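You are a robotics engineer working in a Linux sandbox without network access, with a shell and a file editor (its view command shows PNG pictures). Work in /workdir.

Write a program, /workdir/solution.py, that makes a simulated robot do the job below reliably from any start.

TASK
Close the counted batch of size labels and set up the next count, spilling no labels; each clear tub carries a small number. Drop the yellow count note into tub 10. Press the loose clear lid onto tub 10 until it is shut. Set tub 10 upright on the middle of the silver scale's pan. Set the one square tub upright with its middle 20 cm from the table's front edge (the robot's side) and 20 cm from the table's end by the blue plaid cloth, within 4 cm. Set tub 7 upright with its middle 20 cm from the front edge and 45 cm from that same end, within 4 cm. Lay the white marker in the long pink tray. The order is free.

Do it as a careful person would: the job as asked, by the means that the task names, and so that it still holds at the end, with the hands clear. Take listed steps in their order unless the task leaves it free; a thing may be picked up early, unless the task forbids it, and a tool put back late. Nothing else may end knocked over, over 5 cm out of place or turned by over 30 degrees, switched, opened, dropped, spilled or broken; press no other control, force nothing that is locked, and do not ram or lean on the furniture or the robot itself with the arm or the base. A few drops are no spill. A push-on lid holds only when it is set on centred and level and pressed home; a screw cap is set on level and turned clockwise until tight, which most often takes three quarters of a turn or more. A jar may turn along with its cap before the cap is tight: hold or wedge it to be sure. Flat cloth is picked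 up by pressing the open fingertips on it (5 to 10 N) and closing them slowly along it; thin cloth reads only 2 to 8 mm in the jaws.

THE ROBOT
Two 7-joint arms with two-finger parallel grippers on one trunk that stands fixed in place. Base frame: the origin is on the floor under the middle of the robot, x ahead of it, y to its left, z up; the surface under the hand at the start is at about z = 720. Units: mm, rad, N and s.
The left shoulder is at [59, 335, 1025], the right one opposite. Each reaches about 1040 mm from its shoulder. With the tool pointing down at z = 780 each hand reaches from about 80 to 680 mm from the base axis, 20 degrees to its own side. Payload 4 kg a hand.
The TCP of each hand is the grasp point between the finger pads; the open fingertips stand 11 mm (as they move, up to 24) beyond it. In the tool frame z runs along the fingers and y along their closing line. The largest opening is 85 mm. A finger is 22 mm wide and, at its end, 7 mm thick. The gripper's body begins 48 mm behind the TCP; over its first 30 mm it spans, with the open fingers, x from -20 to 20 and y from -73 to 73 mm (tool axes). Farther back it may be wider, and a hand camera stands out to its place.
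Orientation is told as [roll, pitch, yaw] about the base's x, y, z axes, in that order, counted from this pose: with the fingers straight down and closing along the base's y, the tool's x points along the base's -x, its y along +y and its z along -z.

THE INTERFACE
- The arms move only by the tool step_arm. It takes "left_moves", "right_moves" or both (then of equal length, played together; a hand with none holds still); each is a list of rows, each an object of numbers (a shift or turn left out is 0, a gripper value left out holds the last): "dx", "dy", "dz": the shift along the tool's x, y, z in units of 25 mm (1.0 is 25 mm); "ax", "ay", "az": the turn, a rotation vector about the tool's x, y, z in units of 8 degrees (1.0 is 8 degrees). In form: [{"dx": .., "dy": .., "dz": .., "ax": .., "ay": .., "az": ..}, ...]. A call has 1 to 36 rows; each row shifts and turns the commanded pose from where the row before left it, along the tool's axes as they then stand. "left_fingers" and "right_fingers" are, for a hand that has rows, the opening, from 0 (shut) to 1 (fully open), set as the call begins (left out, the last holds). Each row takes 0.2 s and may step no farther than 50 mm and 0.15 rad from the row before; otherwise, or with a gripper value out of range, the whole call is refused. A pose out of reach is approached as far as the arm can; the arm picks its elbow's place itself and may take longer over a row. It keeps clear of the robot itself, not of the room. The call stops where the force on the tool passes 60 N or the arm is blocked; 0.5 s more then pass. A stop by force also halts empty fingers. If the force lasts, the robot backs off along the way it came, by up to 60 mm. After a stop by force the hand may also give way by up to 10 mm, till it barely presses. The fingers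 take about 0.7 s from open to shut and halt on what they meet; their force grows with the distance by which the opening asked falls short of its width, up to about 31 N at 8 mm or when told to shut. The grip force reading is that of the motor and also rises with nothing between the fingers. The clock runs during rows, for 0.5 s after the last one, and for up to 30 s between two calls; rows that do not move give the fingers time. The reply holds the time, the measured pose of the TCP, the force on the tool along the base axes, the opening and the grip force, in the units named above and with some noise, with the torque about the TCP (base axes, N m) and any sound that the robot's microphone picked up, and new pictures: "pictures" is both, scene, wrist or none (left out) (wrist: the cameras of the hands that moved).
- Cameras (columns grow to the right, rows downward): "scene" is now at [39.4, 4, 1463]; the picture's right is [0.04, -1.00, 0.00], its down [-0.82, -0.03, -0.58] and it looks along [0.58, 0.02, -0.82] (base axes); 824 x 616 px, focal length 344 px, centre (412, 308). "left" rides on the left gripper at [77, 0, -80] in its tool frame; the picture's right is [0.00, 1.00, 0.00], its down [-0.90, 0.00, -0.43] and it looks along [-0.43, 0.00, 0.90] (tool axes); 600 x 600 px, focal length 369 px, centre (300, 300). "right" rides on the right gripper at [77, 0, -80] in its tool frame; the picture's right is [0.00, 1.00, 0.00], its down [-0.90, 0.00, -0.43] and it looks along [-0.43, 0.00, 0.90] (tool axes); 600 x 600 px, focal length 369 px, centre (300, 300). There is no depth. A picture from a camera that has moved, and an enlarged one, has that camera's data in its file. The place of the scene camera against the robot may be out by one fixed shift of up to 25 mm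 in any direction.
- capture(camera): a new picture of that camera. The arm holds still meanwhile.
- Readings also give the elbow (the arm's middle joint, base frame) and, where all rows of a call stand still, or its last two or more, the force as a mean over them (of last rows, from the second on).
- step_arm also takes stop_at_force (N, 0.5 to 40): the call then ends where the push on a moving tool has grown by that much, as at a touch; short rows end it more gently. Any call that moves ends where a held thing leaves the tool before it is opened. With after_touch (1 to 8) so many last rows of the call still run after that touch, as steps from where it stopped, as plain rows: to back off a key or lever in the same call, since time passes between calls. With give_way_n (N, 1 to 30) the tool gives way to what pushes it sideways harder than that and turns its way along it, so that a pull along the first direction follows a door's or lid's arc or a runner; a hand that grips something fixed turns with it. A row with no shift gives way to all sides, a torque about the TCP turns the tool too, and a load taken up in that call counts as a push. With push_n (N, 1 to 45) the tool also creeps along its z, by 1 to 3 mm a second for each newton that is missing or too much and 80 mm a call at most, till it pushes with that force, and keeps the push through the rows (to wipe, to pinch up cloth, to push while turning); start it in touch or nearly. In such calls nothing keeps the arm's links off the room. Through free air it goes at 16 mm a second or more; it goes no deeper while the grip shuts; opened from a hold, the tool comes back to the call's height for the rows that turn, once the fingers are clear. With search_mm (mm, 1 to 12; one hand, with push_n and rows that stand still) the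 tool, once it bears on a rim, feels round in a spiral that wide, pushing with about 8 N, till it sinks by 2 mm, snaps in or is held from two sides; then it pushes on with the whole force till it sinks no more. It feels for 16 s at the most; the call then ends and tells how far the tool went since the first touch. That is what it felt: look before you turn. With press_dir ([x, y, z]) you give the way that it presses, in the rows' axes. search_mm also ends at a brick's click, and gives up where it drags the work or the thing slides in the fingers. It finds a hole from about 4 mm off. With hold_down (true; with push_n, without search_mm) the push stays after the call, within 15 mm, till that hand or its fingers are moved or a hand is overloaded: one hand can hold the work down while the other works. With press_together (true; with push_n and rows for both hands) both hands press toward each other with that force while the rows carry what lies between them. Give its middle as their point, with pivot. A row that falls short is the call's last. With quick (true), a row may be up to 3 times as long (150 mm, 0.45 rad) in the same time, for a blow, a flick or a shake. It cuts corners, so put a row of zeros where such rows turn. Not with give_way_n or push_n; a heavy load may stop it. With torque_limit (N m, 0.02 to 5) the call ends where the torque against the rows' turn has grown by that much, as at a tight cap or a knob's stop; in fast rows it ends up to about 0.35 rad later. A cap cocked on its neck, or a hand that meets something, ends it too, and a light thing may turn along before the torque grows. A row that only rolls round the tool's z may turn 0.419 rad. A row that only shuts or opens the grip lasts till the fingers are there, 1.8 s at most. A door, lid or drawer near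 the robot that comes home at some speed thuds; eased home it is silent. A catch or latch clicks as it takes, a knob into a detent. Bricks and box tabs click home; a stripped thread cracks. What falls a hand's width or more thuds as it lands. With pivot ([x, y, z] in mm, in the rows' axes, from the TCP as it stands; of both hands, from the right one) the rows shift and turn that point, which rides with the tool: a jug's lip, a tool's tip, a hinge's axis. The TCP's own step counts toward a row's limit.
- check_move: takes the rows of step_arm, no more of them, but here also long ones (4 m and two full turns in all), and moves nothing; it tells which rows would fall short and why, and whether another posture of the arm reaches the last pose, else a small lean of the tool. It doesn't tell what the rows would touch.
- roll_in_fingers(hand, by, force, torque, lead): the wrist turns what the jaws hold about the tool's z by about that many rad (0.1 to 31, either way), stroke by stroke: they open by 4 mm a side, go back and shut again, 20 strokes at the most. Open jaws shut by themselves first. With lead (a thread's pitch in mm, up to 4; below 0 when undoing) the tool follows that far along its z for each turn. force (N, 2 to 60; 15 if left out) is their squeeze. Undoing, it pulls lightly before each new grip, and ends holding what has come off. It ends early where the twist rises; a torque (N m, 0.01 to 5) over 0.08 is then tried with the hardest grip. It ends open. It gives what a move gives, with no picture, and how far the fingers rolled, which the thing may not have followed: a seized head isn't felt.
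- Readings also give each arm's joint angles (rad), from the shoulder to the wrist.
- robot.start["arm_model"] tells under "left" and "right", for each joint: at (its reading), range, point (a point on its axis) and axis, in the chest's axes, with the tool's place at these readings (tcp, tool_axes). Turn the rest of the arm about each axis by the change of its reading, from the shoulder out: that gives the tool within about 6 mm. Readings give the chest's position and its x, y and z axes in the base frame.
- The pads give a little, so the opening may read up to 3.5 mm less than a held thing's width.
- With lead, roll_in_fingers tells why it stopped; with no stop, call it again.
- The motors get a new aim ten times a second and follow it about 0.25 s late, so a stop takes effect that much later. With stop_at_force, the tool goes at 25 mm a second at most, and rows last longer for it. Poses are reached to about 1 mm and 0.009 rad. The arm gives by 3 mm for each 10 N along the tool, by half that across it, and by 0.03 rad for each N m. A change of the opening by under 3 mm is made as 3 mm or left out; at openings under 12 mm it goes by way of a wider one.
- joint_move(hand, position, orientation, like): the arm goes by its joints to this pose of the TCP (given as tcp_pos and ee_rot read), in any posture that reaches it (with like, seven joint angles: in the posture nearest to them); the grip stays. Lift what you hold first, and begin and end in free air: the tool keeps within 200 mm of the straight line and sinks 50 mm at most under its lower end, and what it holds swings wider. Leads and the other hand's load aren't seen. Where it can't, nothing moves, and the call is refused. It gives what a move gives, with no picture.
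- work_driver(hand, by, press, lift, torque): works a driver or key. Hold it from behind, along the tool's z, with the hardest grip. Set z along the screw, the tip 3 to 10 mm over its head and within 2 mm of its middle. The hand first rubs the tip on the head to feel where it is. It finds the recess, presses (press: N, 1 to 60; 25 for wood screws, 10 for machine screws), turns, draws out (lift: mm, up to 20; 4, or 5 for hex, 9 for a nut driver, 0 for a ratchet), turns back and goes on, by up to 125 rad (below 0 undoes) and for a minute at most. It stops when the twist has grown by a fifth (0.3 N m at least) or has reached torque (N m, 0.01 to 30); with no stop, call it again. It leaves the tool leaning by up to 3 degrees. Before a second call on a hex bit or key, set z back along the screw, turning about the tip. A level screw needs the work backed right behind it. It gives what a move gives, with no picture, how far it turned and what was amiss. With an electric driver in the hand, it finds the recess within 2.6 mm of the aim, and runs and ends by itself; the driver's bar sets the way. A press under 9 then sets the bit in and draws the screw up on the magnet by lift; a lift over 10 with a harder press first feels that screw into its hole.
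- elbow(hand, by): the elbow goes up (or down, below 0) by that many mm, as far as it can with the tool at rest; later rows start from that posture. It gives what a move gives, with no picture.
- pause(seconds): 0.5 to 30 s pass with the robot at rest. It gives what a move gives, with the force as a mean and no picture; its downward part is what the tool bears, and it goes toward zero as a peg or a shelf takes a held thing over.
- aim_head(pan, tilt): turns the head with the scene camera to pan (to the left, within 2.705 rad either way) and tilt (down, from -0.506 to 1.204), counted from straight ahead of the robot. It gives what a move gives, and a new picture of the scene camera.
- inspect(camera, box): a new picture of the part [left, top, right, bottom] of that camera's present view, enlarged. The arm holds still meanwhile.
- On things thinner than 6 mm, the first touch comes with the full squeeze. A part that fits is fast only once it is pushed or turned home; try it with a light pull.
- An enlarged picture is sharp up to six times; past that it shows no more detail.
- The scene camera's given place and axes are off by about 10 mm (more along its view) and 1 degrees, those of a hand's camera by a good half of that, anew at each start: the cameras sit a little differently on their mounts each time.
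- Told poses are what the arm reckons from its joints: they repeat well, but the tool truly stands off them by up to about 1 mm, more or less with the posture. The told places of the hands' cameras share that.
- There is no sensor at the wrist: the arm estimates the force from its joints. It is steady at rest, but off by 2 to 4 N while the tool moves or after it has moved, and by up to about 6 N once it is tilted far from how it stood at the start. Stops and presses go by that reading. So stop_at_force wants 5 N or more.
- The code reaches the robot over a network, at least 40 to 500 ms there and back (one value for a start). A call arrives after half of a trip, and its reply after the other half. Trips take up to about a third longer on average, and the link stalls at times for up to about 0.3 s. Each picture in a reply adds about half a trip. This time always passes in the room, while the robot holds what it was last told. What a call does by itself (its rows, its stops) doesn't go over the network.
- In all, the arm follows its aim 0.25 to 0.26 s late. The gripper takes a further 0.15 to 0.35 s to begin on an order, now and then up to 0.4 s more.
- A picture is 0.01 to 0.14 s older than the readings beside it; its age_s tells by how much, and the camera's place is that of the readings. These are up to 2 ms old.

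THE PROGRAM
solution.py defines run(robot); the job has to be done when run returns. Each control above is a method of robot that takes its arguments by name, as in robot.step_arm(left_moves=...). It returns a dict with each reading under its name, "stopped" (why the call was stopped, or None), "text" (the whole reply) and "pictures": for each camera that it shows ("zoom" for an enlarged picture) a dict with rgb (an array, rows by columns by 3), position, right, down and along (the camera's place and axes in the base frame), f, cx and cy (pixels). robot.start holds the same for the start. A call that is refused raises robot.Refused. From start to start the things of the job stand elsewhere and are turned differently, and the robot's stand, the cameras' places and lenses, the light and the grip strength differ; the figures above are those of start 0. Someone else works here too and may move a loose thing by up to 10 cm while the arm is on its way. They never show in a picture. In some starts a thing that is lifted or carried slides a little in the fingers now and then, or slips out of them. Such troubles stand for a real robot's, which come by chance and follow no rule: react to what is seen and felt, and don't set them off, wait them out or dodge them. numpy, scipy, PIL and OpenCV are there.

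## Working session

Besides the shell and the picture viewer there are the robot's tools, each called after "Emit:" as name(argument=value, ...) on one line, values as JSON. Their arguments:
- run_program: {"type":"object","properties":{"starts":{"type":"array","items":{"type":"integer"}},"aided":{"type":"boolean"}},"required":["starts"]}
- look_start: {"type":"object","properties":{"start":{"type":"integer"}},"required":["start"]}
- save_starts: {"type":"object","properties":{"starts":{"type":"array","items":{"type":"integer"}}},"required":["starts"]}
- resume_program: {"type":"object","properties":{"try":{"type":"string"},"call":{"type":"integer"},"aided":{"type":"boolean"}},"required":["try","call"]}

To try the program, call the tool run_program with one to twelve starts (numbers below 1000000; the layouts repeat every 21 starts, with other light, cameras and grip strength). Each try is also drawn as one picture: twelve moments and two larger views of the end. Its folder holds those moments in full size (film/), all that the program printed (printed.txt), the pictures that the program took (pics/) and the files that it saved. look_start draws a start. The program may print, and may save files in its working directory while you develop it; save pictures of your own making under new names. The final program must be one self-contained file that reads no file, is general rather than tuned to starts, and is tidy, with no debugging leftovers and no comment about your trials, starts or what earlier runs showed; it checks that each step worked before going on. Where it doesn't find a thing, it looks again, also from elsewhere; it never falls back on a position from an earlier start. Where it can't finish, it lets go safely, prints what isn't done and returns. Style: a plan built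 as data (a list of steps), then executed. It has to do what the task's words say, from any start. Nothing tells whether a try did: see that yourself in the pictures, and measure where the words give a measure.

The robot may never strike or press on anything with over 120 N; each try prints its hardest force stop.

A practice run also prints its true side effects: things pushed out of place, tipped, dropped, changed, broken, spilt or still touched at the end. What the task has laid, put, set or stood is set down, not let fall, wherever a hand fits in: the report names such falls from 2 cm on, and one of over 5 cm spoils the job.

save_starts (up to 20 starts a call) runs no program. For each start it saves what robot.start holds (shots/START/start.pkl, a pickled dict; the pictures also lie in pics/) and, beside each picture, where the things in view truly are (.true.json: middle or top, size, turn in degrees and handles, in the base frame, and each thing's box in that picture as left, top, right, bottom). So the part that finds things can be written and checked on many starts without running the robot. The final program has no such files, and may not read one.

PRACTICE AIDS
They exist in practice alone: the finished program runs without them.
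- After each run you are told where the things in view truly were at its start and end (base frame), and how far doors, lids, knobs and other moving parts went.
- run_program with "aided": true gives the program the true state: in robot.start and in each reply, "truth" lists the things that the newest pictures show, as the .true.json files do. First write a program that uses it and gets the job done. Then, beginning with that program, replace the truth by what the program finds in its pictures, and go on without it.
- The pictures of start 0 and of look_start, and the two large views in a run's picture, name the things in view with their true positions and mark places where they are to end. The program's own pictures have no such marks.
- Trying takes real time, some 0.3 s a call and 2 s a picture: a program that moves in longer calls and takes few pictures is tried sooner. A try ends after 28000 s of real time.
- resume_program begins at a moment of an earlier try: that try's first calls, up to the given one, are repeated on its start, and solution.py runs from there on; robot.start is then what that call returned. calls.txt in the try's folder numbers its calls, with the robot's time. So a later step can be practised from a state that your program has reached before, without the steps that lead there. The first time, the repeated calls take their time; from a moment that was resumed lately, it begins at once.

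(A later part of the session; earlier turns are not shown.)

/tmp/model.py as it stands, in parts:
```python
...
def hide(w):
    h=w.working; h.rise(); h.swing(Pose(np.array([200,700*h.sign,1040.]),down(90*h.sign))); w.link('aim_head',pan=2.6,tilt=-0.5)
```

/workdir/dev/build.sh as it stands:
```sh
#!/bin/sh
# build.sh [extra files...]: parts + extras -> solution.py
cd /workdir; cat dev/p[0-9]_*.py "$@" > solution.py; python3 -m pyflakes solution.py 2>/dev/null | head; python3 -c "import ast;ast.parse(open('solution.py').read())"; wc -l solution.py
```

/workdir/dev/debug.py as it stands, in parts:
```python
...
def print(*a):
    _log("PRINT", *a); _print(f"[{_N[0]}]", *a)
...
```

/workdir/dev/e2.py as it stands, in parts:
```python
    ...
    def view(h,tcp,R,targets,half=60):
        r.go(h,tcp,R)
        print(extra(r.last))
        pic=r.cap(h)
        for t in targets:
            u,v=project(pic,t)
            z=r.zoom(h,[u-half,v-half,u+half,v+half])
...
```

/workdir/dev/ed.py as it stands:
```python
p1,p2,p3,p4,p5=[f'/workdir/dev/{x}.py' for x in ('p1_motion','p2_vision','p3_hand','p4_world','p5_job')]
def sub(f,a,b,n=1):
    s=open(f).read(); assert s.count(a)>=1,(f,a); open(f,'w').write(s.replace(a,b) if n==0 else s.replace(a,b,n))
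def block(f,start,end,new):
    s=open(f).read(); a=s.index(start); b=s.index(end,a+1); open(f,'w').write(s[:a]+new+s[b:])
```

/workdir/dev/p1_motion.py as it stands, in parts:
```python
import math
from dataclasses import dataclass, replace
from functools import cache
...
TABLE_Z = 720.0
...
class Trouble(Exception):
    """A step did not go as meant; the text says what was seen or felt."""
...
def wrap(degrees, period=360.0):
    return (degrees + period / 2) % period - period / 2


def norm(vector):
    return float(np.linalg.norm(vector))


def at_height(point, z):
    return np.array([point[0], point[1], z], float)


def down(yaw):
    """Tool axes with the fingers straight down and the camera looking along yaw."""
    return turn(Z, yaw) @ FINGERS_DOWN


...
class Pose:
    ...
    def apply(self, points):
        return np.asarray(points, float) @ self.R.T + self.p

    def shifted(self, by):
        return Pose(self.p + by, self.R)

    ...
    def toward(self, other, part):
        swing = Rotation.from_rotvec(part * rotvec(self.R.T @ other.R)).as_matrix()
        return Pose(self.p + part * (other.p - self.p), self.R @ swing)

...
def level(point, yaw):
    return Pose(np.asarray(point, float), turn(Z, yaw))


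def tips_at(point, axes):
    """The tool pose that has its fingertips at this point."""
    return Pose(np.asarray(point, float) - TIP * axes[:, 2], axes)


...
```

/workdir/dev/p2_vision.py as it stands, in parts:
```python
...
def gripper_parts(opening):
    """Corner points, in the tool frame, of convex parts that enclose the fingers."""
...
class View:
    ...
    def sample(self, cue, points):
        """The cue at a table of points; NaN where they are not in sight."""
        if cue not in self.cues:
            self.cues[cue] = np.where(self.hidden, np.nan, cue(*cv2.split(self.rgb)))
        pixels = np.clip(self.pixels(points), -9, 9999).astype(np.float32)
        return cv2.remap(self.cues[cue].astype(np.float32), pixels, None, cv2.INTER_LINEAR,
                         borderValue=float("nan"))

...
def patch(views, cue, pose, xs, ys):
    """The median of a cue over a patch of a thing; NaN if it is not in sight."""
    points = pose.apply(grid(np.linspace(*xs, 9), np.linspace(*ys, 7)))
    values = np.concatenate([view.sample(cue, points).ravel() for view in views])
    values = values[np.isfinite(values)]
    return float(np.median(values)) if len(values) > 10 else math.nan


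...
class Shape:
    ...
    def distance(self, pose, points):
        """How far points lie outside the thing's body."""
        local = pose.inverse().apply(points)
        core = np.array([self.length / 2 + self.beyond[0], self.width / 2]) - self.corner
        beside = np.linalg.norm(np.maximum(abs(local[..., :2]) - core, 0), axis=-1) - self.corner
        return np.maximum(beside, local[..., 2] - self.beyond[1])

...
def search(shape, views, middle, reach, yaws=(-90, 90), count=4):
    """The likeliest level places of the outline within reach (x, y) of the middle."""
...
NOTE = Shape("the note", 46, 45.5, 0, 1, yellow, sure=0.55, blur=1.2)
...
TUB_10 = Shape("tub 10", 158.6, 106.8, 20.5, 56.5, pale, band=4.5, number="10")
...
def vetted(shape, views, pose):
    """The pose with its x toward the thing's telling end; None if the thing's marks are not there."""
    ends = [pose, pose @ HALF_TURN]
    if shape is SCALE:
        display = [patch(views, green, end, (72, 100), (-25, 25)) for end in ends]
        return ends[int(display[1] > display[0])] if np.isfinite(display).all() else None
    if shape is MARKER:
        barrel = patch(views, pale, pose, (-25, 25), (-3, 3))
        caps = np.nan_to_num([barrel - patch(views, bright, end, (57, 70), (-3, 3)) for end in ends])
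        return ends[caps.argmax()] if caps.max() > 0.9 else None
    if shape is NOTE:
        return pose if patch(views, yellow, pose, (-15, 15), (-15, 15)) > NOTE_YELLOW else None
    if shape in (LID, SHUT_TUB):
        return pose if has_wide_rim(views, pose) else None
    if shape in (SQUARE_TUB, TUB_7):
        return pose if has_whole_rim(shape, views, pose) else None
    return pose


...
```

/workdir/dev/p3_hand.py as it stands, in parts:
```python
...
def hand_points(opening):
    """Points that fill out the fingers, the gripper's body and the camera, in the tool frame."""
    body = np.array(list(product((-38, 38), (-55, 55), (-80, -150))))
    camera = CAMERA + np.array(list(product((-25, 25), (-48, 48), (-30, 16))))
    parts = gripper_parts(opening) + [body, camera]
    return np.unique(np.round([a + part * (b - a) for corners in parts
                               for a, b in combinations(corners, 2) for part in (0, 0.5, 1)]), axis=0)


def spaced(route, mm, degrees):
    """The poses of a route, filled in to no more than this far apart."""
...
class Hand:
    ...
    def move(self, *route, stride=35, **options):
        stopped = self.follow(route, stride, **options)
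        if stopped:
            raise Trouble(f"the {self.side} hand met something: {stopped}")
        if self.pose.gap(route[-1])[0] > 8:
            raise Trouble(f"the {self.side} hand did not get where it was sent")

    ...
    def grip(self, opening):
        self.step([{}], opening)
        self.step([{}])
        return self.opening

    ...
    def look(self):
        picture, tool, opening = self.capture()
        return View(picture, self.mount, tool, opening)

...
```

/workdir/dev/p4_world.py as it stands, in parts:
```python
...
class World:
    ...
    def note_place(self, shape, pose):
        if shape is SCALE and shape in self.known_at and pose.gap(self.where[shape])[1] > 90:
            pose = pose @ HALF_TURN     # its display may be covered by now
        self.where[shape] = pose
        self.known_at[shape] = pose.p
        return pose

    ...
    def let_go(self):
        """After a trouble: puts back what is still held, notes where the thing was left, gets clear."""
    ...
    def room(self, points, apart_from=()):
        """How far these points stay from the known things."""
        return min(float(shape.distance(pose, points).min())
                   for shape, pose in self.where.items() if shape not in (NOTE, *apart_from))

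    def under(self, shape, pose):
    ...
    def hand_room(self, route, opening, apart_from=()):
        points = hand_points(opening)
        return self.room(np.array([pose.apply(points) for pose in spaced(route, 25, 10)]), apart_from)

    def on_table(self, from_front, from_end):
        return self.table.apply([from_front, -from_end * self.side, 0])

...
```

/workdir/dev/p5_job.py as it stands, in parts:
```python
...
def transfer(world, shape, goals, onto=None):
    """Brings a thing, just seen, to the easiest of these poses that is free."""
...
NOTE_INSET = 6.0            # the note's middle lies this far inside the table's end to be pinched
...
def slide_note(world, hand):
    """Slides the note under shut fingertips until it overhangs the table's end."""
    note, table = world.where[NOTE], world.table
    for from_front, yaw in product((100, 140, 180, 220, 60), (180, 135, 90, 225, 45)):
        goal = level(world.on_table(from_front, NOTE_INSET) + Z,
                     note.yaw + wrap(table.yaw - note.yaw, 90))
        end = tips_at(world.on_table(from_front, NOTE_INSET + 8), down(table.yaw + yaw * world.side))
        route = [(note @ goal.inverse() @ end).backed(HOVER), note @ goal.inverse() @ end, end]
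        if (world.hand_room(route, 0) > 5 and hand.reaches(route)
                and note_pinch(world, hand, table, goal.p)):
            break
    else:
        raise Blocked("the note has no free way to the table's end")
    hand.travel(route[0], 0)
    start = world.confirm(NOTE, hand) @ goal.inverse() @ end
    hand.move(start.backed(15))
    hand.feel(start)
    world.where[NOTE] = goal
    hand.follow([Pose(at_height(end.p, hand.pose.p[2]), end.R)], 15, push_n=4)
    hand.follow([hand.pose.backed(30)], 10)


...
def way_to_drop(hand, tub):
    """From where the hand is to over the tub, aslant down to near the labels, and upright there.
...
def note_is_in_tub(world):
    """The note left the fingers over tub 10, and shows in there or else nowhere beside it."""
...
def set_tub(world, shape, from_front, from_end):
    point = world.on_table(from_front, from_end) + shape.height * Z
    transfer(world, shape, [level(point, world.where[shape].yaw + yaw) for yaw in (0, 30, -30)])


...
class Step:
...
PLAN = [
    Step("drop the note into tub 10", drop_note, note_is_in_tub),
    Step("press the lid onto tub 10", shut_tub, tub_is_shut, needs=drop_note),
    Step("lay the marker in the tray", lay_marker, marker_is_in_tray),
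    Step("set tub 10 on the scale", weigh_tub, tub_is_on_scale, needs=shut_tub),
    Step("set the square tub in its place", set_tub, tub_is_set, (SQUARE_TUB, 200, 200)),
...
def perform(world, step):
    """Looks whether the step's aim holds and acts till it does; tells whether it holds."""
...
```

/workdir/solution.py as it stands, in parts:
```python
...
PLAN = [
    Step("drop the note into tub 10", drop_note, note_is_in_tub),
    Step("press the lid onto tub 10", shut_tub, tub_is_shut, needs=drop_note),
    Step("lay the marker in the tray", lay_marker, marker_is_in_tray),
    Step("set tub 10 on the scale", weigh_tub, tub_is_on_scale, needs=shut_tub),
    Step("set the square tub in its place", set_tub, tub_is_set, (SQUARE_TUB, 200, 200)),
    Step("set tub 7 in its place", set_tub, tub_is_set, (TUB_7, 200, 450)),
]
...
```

```bash
cd /workdir; dev/lg.sh 056_start2018 0 121 f | cut -c1-140 | head -70; dev/lg.sh 056_start2018 100 119 | cut -c1-140
```

```text
[0] ===== set tub 7 in its place
[3] fit tub 7 [779.9 -86.5 762.4] yaw -10.6 s 0.82 v 1.00 ERR [-0.1 -0.5] 0.4 truez 746.0 tilt 6
[6] number 7
[11] fit tub 7 [779.5 -87.4 764.6] yaw -10.9 tilt 5.7 s 1.00 v 0.92 ERR [-0.5 -1.4] 0.1 truez 746.0 tilt 6
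[23] PRINT set tub 7 in its place: CASE 240 ([719.0, -86.0, 743.0], -100.0, 1)
[27] fit tub 7 [718.8 -86.2 762.4] yaw -10.4 s 0.99 v 1.00 ERR [-0.2 -0.2] -0.4 truez 743.0 tilt 1
[30] number 7
[35] fit tub 7 [719.2 -86.3 762.4] yaw -10.1 s 0.99 v 0.92 ERR [0.2 -0.3] -0.1 truez 743.0 tilt 1
[47] PRINT set tub 7 in its place: CASE 170 ([628.0, -82.0, 753.0], -100.0, 0)
[51] fit tub 7 [627.9 -82.5 765.5] yaw -8.2 tilt 9.1 s 0.73 v 1.00 ERR [-0.1 -0.5] 1.8 truez 753.0 
[53] fit tub 7 [631.1 -79.3 762.8] yaw -10.1 tilt 8.7 s 0.91 v 1.00 ERR [3.1 2.7] -0.1 truez 753.0 
[56] number None
[59] number None
[62] number None
[65] number None
[99] PRINT No number can be read on what looks like tub 7.
[104] fit tub 7 [630.5 -78.5 762.9] yaw -10.2 tilt 8.7 s 0.82 v 0.92 ERR [2.5 3.5] -0.2 truez 753.0 
[119] fit tub 7 [525.1 39.2 762.4] yaw -13.9 s 1.00 v 1.00 ERR [0.1 0.2] 0.1 truez 742.0 
[119] PRINT RESULT set tub 7 in its place True
[100] joint r 0 [400.1 -520 1039.8] [0 0 -90] w 84.7 
[101] joint l 0 [530.6 -78.7 899.4] [-11 -9 80] w 85.2 
[102] l 1 f0.33 [530.6 -78.7 900.1] [-11 -9 80] w 28.1 
[103] l 1 [531.4 -78.8 874.2] [-12 -9 80] w 28.1 
[104] fit tub 7 [630.5 -78.5 762.9] yaw -10.2 tilt 8.7 s 0.82 v 0.92 ERR [2.5 3.5] -0.2 truez 753.0 
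[105] l 3 [546.4 -70 800.5] [-11 -9 80] w 28.1 
[106] l 4 s8 [554.2 -65.4 767] [-11 -9 80] w 28.1 F [0.2, 1.9, 2.9] 
[107] l 1 f0.0 [555.4 -65.2 768.4] [-12 -8 80] w 6.7 
[108] l 1 [555.1 -65.3 768.2] [-12 -8 80] w 6.7 
[109] l 6 [554 -64.3 808.3] [-10 0 80] w 6.7 
[110] l 12 [455.3 62.2 809.4] [-11 0 80] w 6.7 
[111] l 17 s5 [454.6 61.6 767.1] [-11 0 80] w 6.7 F [1.0, 1.0, 0.4] 
[112] l 1 f0.33 [454.7 61.8 767.4] [-11 0 80] w 28.1 
[113] l 1 [454.7 61.8 767.4] [-11 0 80] w 28.1 
[114] l 3 [449.3 62.6 797.1] [-11 0 80] w 28.1 
[115] l 4 [437.3 64.9 899.7] [-11 0 80] w 28.1 
[116] joint l 0 [540.7 101.1 899.5] [0 15 80] w 28.1 
[117] l 1 f1.0 [540.6 101.1 899.7] [0 15 80] w 85.2 
[118] l 1 [539.8 102.1 895.6] [0 15 80] w 85.2 
[119] fit tub 7 [525.1 39.2 762.4] yaw -13.9 s 1.00 v 1.00 ERR [0.1 0.2] 0.1 truez 742.0 
[119] PRINT RESULT set tub 7 in its place True
```

```bash
cd /workdir; dev/lg.sh 037_start2018 62 76 | cut -c1-120; cat > /tmp/e.py <<'E'
def tr(n):
    t=_T.get(n); return t and (t['centre'], t.get('own_corners'))
_take=take_note; SL=[0.0,0.75]
def take_note(world, hand):
    _take(world, hand)
    if SL:
        f=SL.pop(0); a=hand.pose
        if f: hand.move(a.toward(way_to_drop(hand, world.where[TUB_10])[1], f))
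        hand.taken_at=None; hand.grip(14); world.let_go(); hand.grip(85); hand.look()
        raise Trouble(f"CASE {f} {tr('count note')}")
def exp(w):
    w.working=w.hands[1]
    print('RESULT',perform(w,PLAN[0]), tr('count note'))
    hide(w)
E
dev/xr.sh /tmp/e.py 037_start2018; grep -n "=====" runs/037_start2018/log.txt | head -3
```

```text
[62] l 1 f0.35 [431.4 559.5 899.6] [62 0 180] w 30.0 
[63] l 1 [430.9 559.6 882.4] [62 0 180] w 30.0 
[64] l 4 [431 559.2 752.7] [62 0 180] w 30.0 
[65] l 4 s8 [431.1 525.1 732.9] [62 0 -180] w 30.0 F [1.4, 0.9, 1.1] 
[66] l 1 f0.0 [431.1 524.9 733.3] [62 0 -180] w 1.2 
[67] l 1 [431.1 525 733.2] [62 0 -180] w 1.2 
[68] l 2 [431.6 523.9 747.9] [62 0 180] w 1.2 
[69] l 6 [430.6 424.1 794.2] [62 0 180] w 1.2 
[70] l 10 [431.1 363.4 849.9] [0 0 180] w 1.2 
[71] l 14 [500.9 44.6 876] [0 0 -169] w 1.2 
[72] fit tub 10 [501.9 44 776.5] yaw -78.3 s 1.00 v 0.86 
[73] l 8 [498.1 66.2 843.1] [39 0 -168] w 1.2 
[74] l 6 s8 [496.5 66.4 785.6] [39 0 -168] w 1.2 F [2.2, 1.1, 1.2] 
[75] l 1 f0.21 [496.5 66.5 785.8] [39 0 -168] w 18.5 
[76] l 1 [496.5 66.5 785.8] [39 0 -168] w 18.5 
1:[0] ===== look over the table
37:[35] ===== drop the note into tub 10
83:[81] ===== press the lid onto tub 10
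```

Emit:
resume_program(try="037_start2018", call=35, aided=true)

```text
start 2018: the program ran to its end; ended at 341 s after 129 calls; force stops 0; side effects: none; picture: runs/057_start2018/film.png
truly, at the start (base frame, mm): count note middle [540.0, 260.0, 721.0], its own corners [[511.0, 273.0, 722.0], [526.0, 232.0, 722.0], [569.0, 247.0, 720.0], [554.0, 288.0, 720.0]], 100% lying open; number 10 tub middle [502.0, 44.0, 749.0], turned 12.0 degrees; kitchen scale pan top [488.0, -300.0, 738.0], turned -90.0 degrees; marker pen middle [734.0, 8.0, 727.0], turned -37.0 degrees; pen tray top [616.0, -240.0, 724.0], turned -90.0 degrees; number 7 tub middle [828.0, -84.0, 742.0], turned -101.0 degrees; square number 8 tub middle [750.0, 206.0, 756.0], turned -90.0 degrees; tub lid middle [500.0, -120.0, 723.0], turned -90.0 degrees; kitchen scale middle [470.0, -300.0, 729.0], turned -90.0 degrees; long pink tray middle [616.0, -240.0, 725.0], turned -90.0 degrees; count slip middle [616.0, -58.0, 724.0], its own corners [[604.0, -50.0, 725.0], [610.0, -71.0, 725.0], [627.0, -67.0, 725.0], [622.0, -45.0, 725.0]], 100% lying open; kitchen scale tare button middle [384.0, -355.0, 739.0], slid to -0.0 (shut 0.0, open 2.0); xxxl size label middle [697.0, 243.0, 727.0], its own corners [[703.0, 256.0, 725.0], [689.0, 254.0, 725.0], [692.0, 230.0, 727.0], [706.0, 232.0, 728.0]], 100% lying open; xxxl size label middle [700.0, 214.0, 729.0], its own corners [[709.0, 224.0, 730.0], [695.0, 227.0, 729.0], [691.0, 203.0, 728.0], [704.0, 201.0, 730.0]], 100% lying open; xxxl size label middle [692.0, 182.0, 728.0], its own corners [[698.0, 194.0, 730.0], [686.0, 193.0, 725.0], [685.0, 170.0, 726.0], [698.0, 170.0, 733.0]], 100% lying open; xxxl size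 label middle [705.0, 236.0, 730.0], its own corners [[709.0, 222.0, 731.0], [718.0, 232.0, 733.0], [702.0, 249.0, 728.0], [692.0, 239.0, 728.0]], 100% lying open
truly, at the end (base frame, mm): count note middle [511.0, 150.0, 721.0], its own corners [[526.0, 178.0, 722.0], [483.0, 166.0, 722.0], [496.0, 122.0, 722.0], [538.0, 134.0, 723.0]], 100% lying open; number 10 tub middle [502.0, 44.0, 749.0], turned 12.0 degrees; square number 8 tub middle [750.0, 206.0, 756.0], turned -90.0 degrees; kitchen scale tare button middle [384.0, -355.0, 739.0], slid to -0.0 (shut 0.0, open 2.0); kitchen scale middle [470.0, -300.0, 729.0], turned -90.0 degrees; filled mailing bag middle [720.0, -413.0, 765.0]
truly, parts that move: kitchen scale tare button slides from 0 (shut) to 2 (open) mm: -0 at the start, -0 to -0 on the way, -0 at the end
[43] drop the note into tub 10: CASE 0.0 ([466.0, 366.0, 721.0], [[496.0, 377.0, 720.0], [477.0, 337.0, 720.0], [436.0, 356.0, 720.0], [454.0, 396.0, 720.0]])
[83] drop the note into tub 10: CASE 0.75 ([511.0, 150.0, 721.0], [[526.0, 178.0, 722.0], [483.0, 166.0, 722.0], [496.0, 122.0, 722.0], [538.0, 134.0, 723.0]])
[126] drop the note into tub 10: the note has no free way to the table's end
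[127] RESULT False ([511.0, 150.0, 721.0], [[526.0, 178.0, 722.0], [483.0, 166.0, 722.0], [496.0, 122.0, 722.0], [538.0, 134.0, 723.0]])
calls 129 cpu 3
```

```bash
cd /workdir; python3 - <<'E'
exec(open('dev/ed.py').read())
sub(p5,'''    for from_front, yaw in product((100, 140, 180, 220, 60), (180, 135, 90, 225, 45)):
        goal = level(world.on_table(from_front, NOTE_INSET) + Z,
                     note.yaw + wrap(table.yaw - note.yaw, 90))
''','''    yaws = sorted(range(45, 240, 15), key=lambda yaw: abs(yaw - 180))
    for spin, from_front, yaw in product((0, 90, -90, 180), (100, 140, 180, 220, 60), yaws):
        goal = level(world.on_table(from_front, NOTE_INSET) + Z,
                     note.yaw + wrap(table.yaw - note.yaw, 90) + spin)
''')
E
cat > /tmp/e.py <<'E'
def tr(n):
    t=_T.get(n); return t and (t['centre'], t.get('own_corners'))
def exp(w):
    w.working=w.hands[0]; w.note_place(TUB_10,w.where[TUB_10]); w.where[NOTE]=level((511,150,721),15)
    print('RESULT',perform(w,Step('note',drop_note,lambda w:w.acts and note_is_in_tub(w))), tr('count note'))
    hide(w)
E
dev/xr.sh /tmp/e.py 037_start2018; sed -n 117,119p runs/057_start2018/calls.txt
```

```text
117 238.1 s step_arm
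118 238.6 s capture
119 240.3 s step_arm
```

Emit:
resume_program(try="057_start2018", call=118, aided=true)

```text
start 2018: the program ran to its end; ended at 368 s after 53 calls; force stops 0; side effects: none; picture: runs/058_start2018/film.png
truly, at the start (base frame, mm): count note middle [540.0, 260.0, 721.0], its own corners [[511.0, 273.0, 722.0], [526.0, 232.0, 722.0], [569.0, 247.0, 720.0], [554.0, 288.0, 720.0]], 100% lying open; number 10 tub middle [502.0, 44.0, 749.0], turned 12.0 degrees; kitchen scale pan top [488.0, -300.0, 738.0], turned -90.0 degrees; marker pen middle [734.0, 8.0, 727.0], turned -37.0 degrees; pen tray top [616.0, -240.0, 724.0], turned -90.0 degrees; number 7 tub middle [828.0, -84.0, 742.0], turned -101.0 degrees; square number 8 tub middle [750.0, 206.0, 756.0], turned -90.0 degrees; tub lid middle [500.0, -120.0, 723.0], turned -90.0 degrees; kitchen scale middle [470.0, -300.0, 729.0], turned -90.0 degrees; long pink tray middle [616.0, -240.0, 725.0], turned -90.0 degrees; count slip middle [616.0, -58.0, 724.0], its own corners [[604.0, -50.0, 725.0], [610.0, -71.0, 725.0], [627.0, -67.0, 725.0], [622.0, -45.0, 725.0]], 100% lying open; kitchen scale tare button middle [384.0, -355.0, 739.0], slid to -0.0 (shut 0.0, open 2.0); xxxl size label middle [697.0, 243.0, 727.0], its own corners [[703.0, 256.0, 725.0], [689.0, 254.0, 725.0], [692.0, 230.0, 727.0], [706.0, 232.0, 728.0]], 100% lying open; xxxl size label middle [700.0, 214.0, 729.0], its own corners [[709.0, 224.0, 730.0], [695.0, 227.0, 729.0], [691.0, 203.0, 728.0], [704.0, 201.0, 730.0]], 100% lying open; xxxl size label middle [692.0, 182.0, 728.0], its own corners [[698.0, 194.0, 730.0], [686.0, 193.0, 725.0], [685.0, 170.0, 726.0], [698.0, 170.0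, 733.0]], 100% lying open; xxxl size label middle [705.0, 236.0, 730.0], its own corners [[709.0, 222.0, 731.0], [718.0, 232.0, 733.0], [702.0, 249.0, 728.0], [692.0, 239.0, 728.0]], 100% lying open
truly, at the end (base frame, mm): count note middle [507.0, 36.0, 738.0], its own corners [[536.0, 26.0, 728.0], [520.0, 63.0, 746.0], [479.0, 45.0, 750.0], [495.0, 7.0, 734.0]], 100% lying open; number 10 tub middle [502.0, 44.0, 749.0], turned 12.0 degrees; marker pen middle [734.0, 8.0, 727.0], turned -37.0 degrees; kitchen scale tare button middle [384.0, -355.0, 739.0], slid to -0.0 (shut 0.0, open 2.0); kitchen scale middle [470.0, -300.0, 729.0], turned -90.0 degrees; filled mailing bag middle [720.0, -413.0, 765.0]
truly, parts that move: kitchen scale tare button slides from 0 (shut) to 2 (open) mm: -0 at the start, -0 to -0 on the way, -0 at the end
[51] RESULT True ([507.0, 36.0, 738.0], [[536.0, 26.0, 728.0], [520.0, 63.0, 746.0], [479.0, 45.0, 750.0], [495.0, 7.0, 734.0]])
calls 53 cpu 1
```

```bash
cd /workdir; python3 - <<'E'
exec(open('dev/ed.py').read())
sub(p5,'''    Step("drop the note into tub 10", drop_note, note_is_in_tub),
    Step("press the lid onto tub 10", shut_tub, tub_is_shut, needs=drop_note),
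    Step("lay the marker in the tray", lay_marker, marker_is_in_tray),
''','''    Step("lay the marker in the tray", lay_marker, marker_is_in_tray),
    Step("drop the note into tub 10", drop_note, note_is_in_tub),
    Step("press the lid onto tub 10", shut_tub, tub_is_shut, needs=drop_note),
''')
E
dev/build.sh; awk 'length>100{print FILENAME": "FNR": "$0}' dev/p[0-9]_*.py; python3 -m pyflakes solution.py; python3 - <<'E'
import ast,re
s=open('/workdir/solution.py').read(); t=ast.parse(s)
names=[n.name for n in ast.walk(t) if isinstance(n,(ast.FunctionDef,ast.ClassDef))]+[x.id for n in t.body if isinstance(n,ast.Assign) for tg in n.targets for x in ast.walk(tg) if isinstance(x,ast.Name)]
print([n for n in names if len(re.findall(r'\b'+n+r'\b',s))<2])
E
```

```text
1559 solution.py
dev/p2_vision.py: 141:     """How each hand camera (owner 0 or 1) sits against its told place, from marks that views share."""
dev/p2_vision.py: 274:     profile = np.mean([view.sample(shape.cue, pose.apply(across + mm * np.cross(Z, normals)[:, None]))
dev/p2_vision.py: 276:     profile = cv2.blur(np.nan_to_num(profile), (span | 1, 1)) + 0 * profile.sum(axis=1, keepdims=True)
dev/p2_vision.py: 382:     """The pose with its x toward the thing's telling end; None if the thing's marks are not there."""
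dev/p2_vision.py: 389:         caps = np.nan_to_num([barrel - patch(views, bright, end, (57, 70), (-3, 3)) for end in ends])
dev/p3_hand.py: 16:                                for a, b in combinations(corners, 2) for part in (0, 0.5, 1)]), axis=0)
dev/p3_hand.py: 142:         """A pose within reach in which the camera sees the point, as nearly as may be along the ray."""
dev/p4_world.py: 93:         guesses = search(self.corner, views, np.array([330, 480 * self.side, TABLE_Z]), 200, (-20, 20))
dev/p4_world.py: 162:         """Where the thing is now; if need be it is sought from other sides and all over the table."""
dev/p4_world.py: 185:         if not shape.number or (shape in self.known_at and norm(self.known_at[shape] - pose.p) < 40):
dev/p4_world.py: 219:         """After a trouble: puts back what is still held, notes where the thing was left, gets clear."""
dev/p4_world.py: 245:         return self.room(np.array([pose.apply(points) for pose in spaced(route, 25, 10)]), apart_from)
dev/p5_job.py: 175:         end = tips_at(world.on_table(from_front, NOTE_INSET + 8), down(table.yaw + yaw * world.side))
dev/p5_job.py: 213:     hand.move(Pose(at_height(note.p + 130 * inward, TABLE_Z + 130), down(table.yaw + 180)), stride=25)
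dev/p5_job.py: 224:         ways.append([hand.pose, end @ tips_at(76 * Z, down(flip)), drop.shifted(55 * Z), drop, inside])
dev/p5_job.py: 411:     return stands_at(world.locate(shape), world.on_table(from_front, from_end) + shape.height * Z, 18)
['run', '__matmul__', '__call__']
python3.13: No module named pyflakes
```

```bash
cd /workdir; python3 - <<'E'
exec(open('dev/ed.py').read())
sub(p1,'import math\n','''"""Closes the counted batch of size labels in tub 10 and sets up the next count.

The hand cameras survey the table, which also calibrates them, and things are found by their
outlines. The job is the list PLAN at the end of this file: each of its steps has a check that
looks whether its aim holds, and an act that is repeated until it does. Units: mm, degrees, N.
"""
import math
''')
sub(p2,'''    """How each hand camera (owner 0 or 1) sits against its told place, from marks that views share."""''',
'''    """How each hand camera (owner 0 or 1) sits against its told place, from shared marks."""''')
sub(p2,'''    profile = np.mean([view.sample(shape.cue, pose.apply(across + mm * np.cross(Z, normals)[:, None]))
                       for mm in (-1.5, 0, 1.5)], axis=0)
    profile = cv2.blur(np.nan_to_num(profile), (span | 1, 1)) + 0 * profile.sum(axis=1, keepdims=True)
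''','''    along = np.cross(Z, normals)[:, None]
    profile = np.mean([view.sample(shape.cue, pose.apply(across + mm * along))
                       for mm in (-1.5, 0, 1.5)], axis=0)
    out_of_sight = np.isnan(profile).any(axis=1)
    profile = cv2.blur(np.nan_to_num(profile), (span | 1, 1))
    profile[out_of_sight] = np.nan
''')
sub(p2,'''    """The pose with its x toward the thing's telling end; None if the thing's marks are not there."""''',
'''    """The pose with its x toward the thing's telling end; None if its marks are not there."""''')
sub(p2,'''        barrel = patch(views, pale, pose, (-25, 25), (-3, 3))
        caps = np.nan_to_num([barrel - patch(views, bright, end, (57, 70), (-3, 3)) for end in ends])
        return ends[caps.argmax()] if caps.max() > 0.9 else None
''','''        caps = np.array([patch(views, bright, end, (57, 70), (-3, 3)) for end in ends])
        darker = np.nan_to_num(patch(views, pale, pose, (-25, 25), (-3, 3)) - caps)
        return ends[darker.argmax()] if darker.max() > 0.9 else None
''')
sub(p3,'''    parts = gripper_parts(opening) + [body, camera]
    return np.unique(np.round([a + part * (b - a) for corners in parts
                               for a, b in combinations(corners, 2) for part in (0, 0.5, 1)]), axis=0)
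''','''    points = [a + part * (b - a) for corners in gripper_parts(opening) + [body, camera]
              for a, b in combinations(corners, 2) for part in (0, 0.5, 1)]
    return np.unique(np.round(points), axis=0)
''')
sub(p3,'''"""A pose within reach in which the camera sees the point, as nearly as may be along the ray."""''',
'''"""A pose within reach in which the camera sees the point, if may be along the ray."""''')
sub(p4,'''        guesses = search(self.corner, views, np.array([330, 480 * self.side, TABLE_Z]), 200, (-20, 20))
''','''        front_quarter = np.array([330, 480 * self.side, TABLE_Z])
        guesses = search(self.corner, views, front_quarter, 200, (-20, 20))
''')
sub(p4,'''"""Where the thing is now; if need be it is sought from other sides and all over the table."""''',
'''"""Where the thing is now; if need be it is sought from other sides and all over."""''')
sub(p4,'''        if not shape.number or (shape in self.known_at and norm(self.known_at[shape] - pose.p) < 40):
            return shape.number
''','''        unmoved = shape in self.known_at and norm(self.known_at[shape] - pose.p) < 40
        if unmoved or not shape.number:
            return shape.number
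''')
sub(p4,'''"""After a trouble: puts back what is still held, notes where the thing was left, gets clear."""''',
'''"""After a trouble: puts back what is still held, notes where it was left, gets clear."""''')
sub(p4,'''        points = hand_points(opening)
        return self.room(np.array([pose.apply(points) for pose in spaced(route, 25, 10)]), apart_from)
''','''        swept = [pose.apply(hand_points(opening)) for pose in spaced(route, 25, 10)]
        return self.room(np.array(swept), apart_from)
''')
sub(p4,'''        return min(float(shape.distance(pose, points).min())
                   for shape, pose in self.where.items() if shape not in (NOTE, *apart_from))
''','''        return min((float(shape.distance(pose, points).min()) for shape, pose in self.where.items()
                    if shape not in (NOTE, *apart_from)), default=math.inf)
''')
sub(p5,'''        end = tips_at(world.on_table(from_front, NOTE_INSET + 8), down(table.yaw + yaw * world.side))
''','''        axes = down(table.yaw + yaw * world.side)
        end = tips_at(world.on_table(from_front, NOTE_INSET + 8), axes)
''')
sub(p5,'''    hand.move(Pose(at_height(note.p + 130 * inward, TABLE_Z + 130), down(table.yaw + 180)), stride=25)
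''','''    hand.move(Pose(note.p + 130 * (inward + Z), down(table.yaw + 180)), stride=25)
''')
sub(p5,'''        ways.append([hand.pose, end @ tips_at(76 * Z, down(flip)), drop.shifted(55 * Z), drop, inside])
''','''        over = end @ tips_at(76 * Z, down(flip))
        ways.append([hand.pose, over, drop.shifted(55 * Z), drop, inside])
''')
sub(p5,'''    point = world.on_table(from_front, from_end) + shape.height * Z
    transfer(''','''    point = world.on_table(from_front, from_end, shape.height)
    transfer(''')
sub(p5,'''world.on_table(from_front, from_end) + shape.height * Z, 18)''','''world.on_table(from_front, from_end, shape.height), 18)''')
sub(p5,'''world.on_table(from_front, NOTE_INSET) + Z,''','''world.on_table(from_front, NOTE_INSET, NOTE.height),''')
sub(p4,'''    def on_table(self, from_front, from_end):
        return self.table.apply([from_front, -from_end * self.side, 0])''','''    def on_table(self, from_front, from_end, height=0.0):
        return self.table.apply([from_front, -from_end * self.side, height])''')
E
dev/build.sh dev/debug.py; awk 'length>100{print FILENAME": "FNR": "$0}' dev/p[0-9]_*.py; python3 dev/t1.py | tail -2
```

```text
1649 solution.py
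tub 7 right [802.   -21.29 768.27] -96 z axis [ 0.25  0.38 -0.89] goal [580. 100. 764.] -11 [array([878., -34., 802.]), array([728., -34., 802.]), array([580., 100., 802.])] 0.56
the marker right [777.04  49.05 746.65] -127 z axis [ 0.23  0.3  -0.93] goal [ 675. -140.  731.] 90 [array([777.,  49., 765.]), array([ 675., -140.,  765.])] 1.1
```

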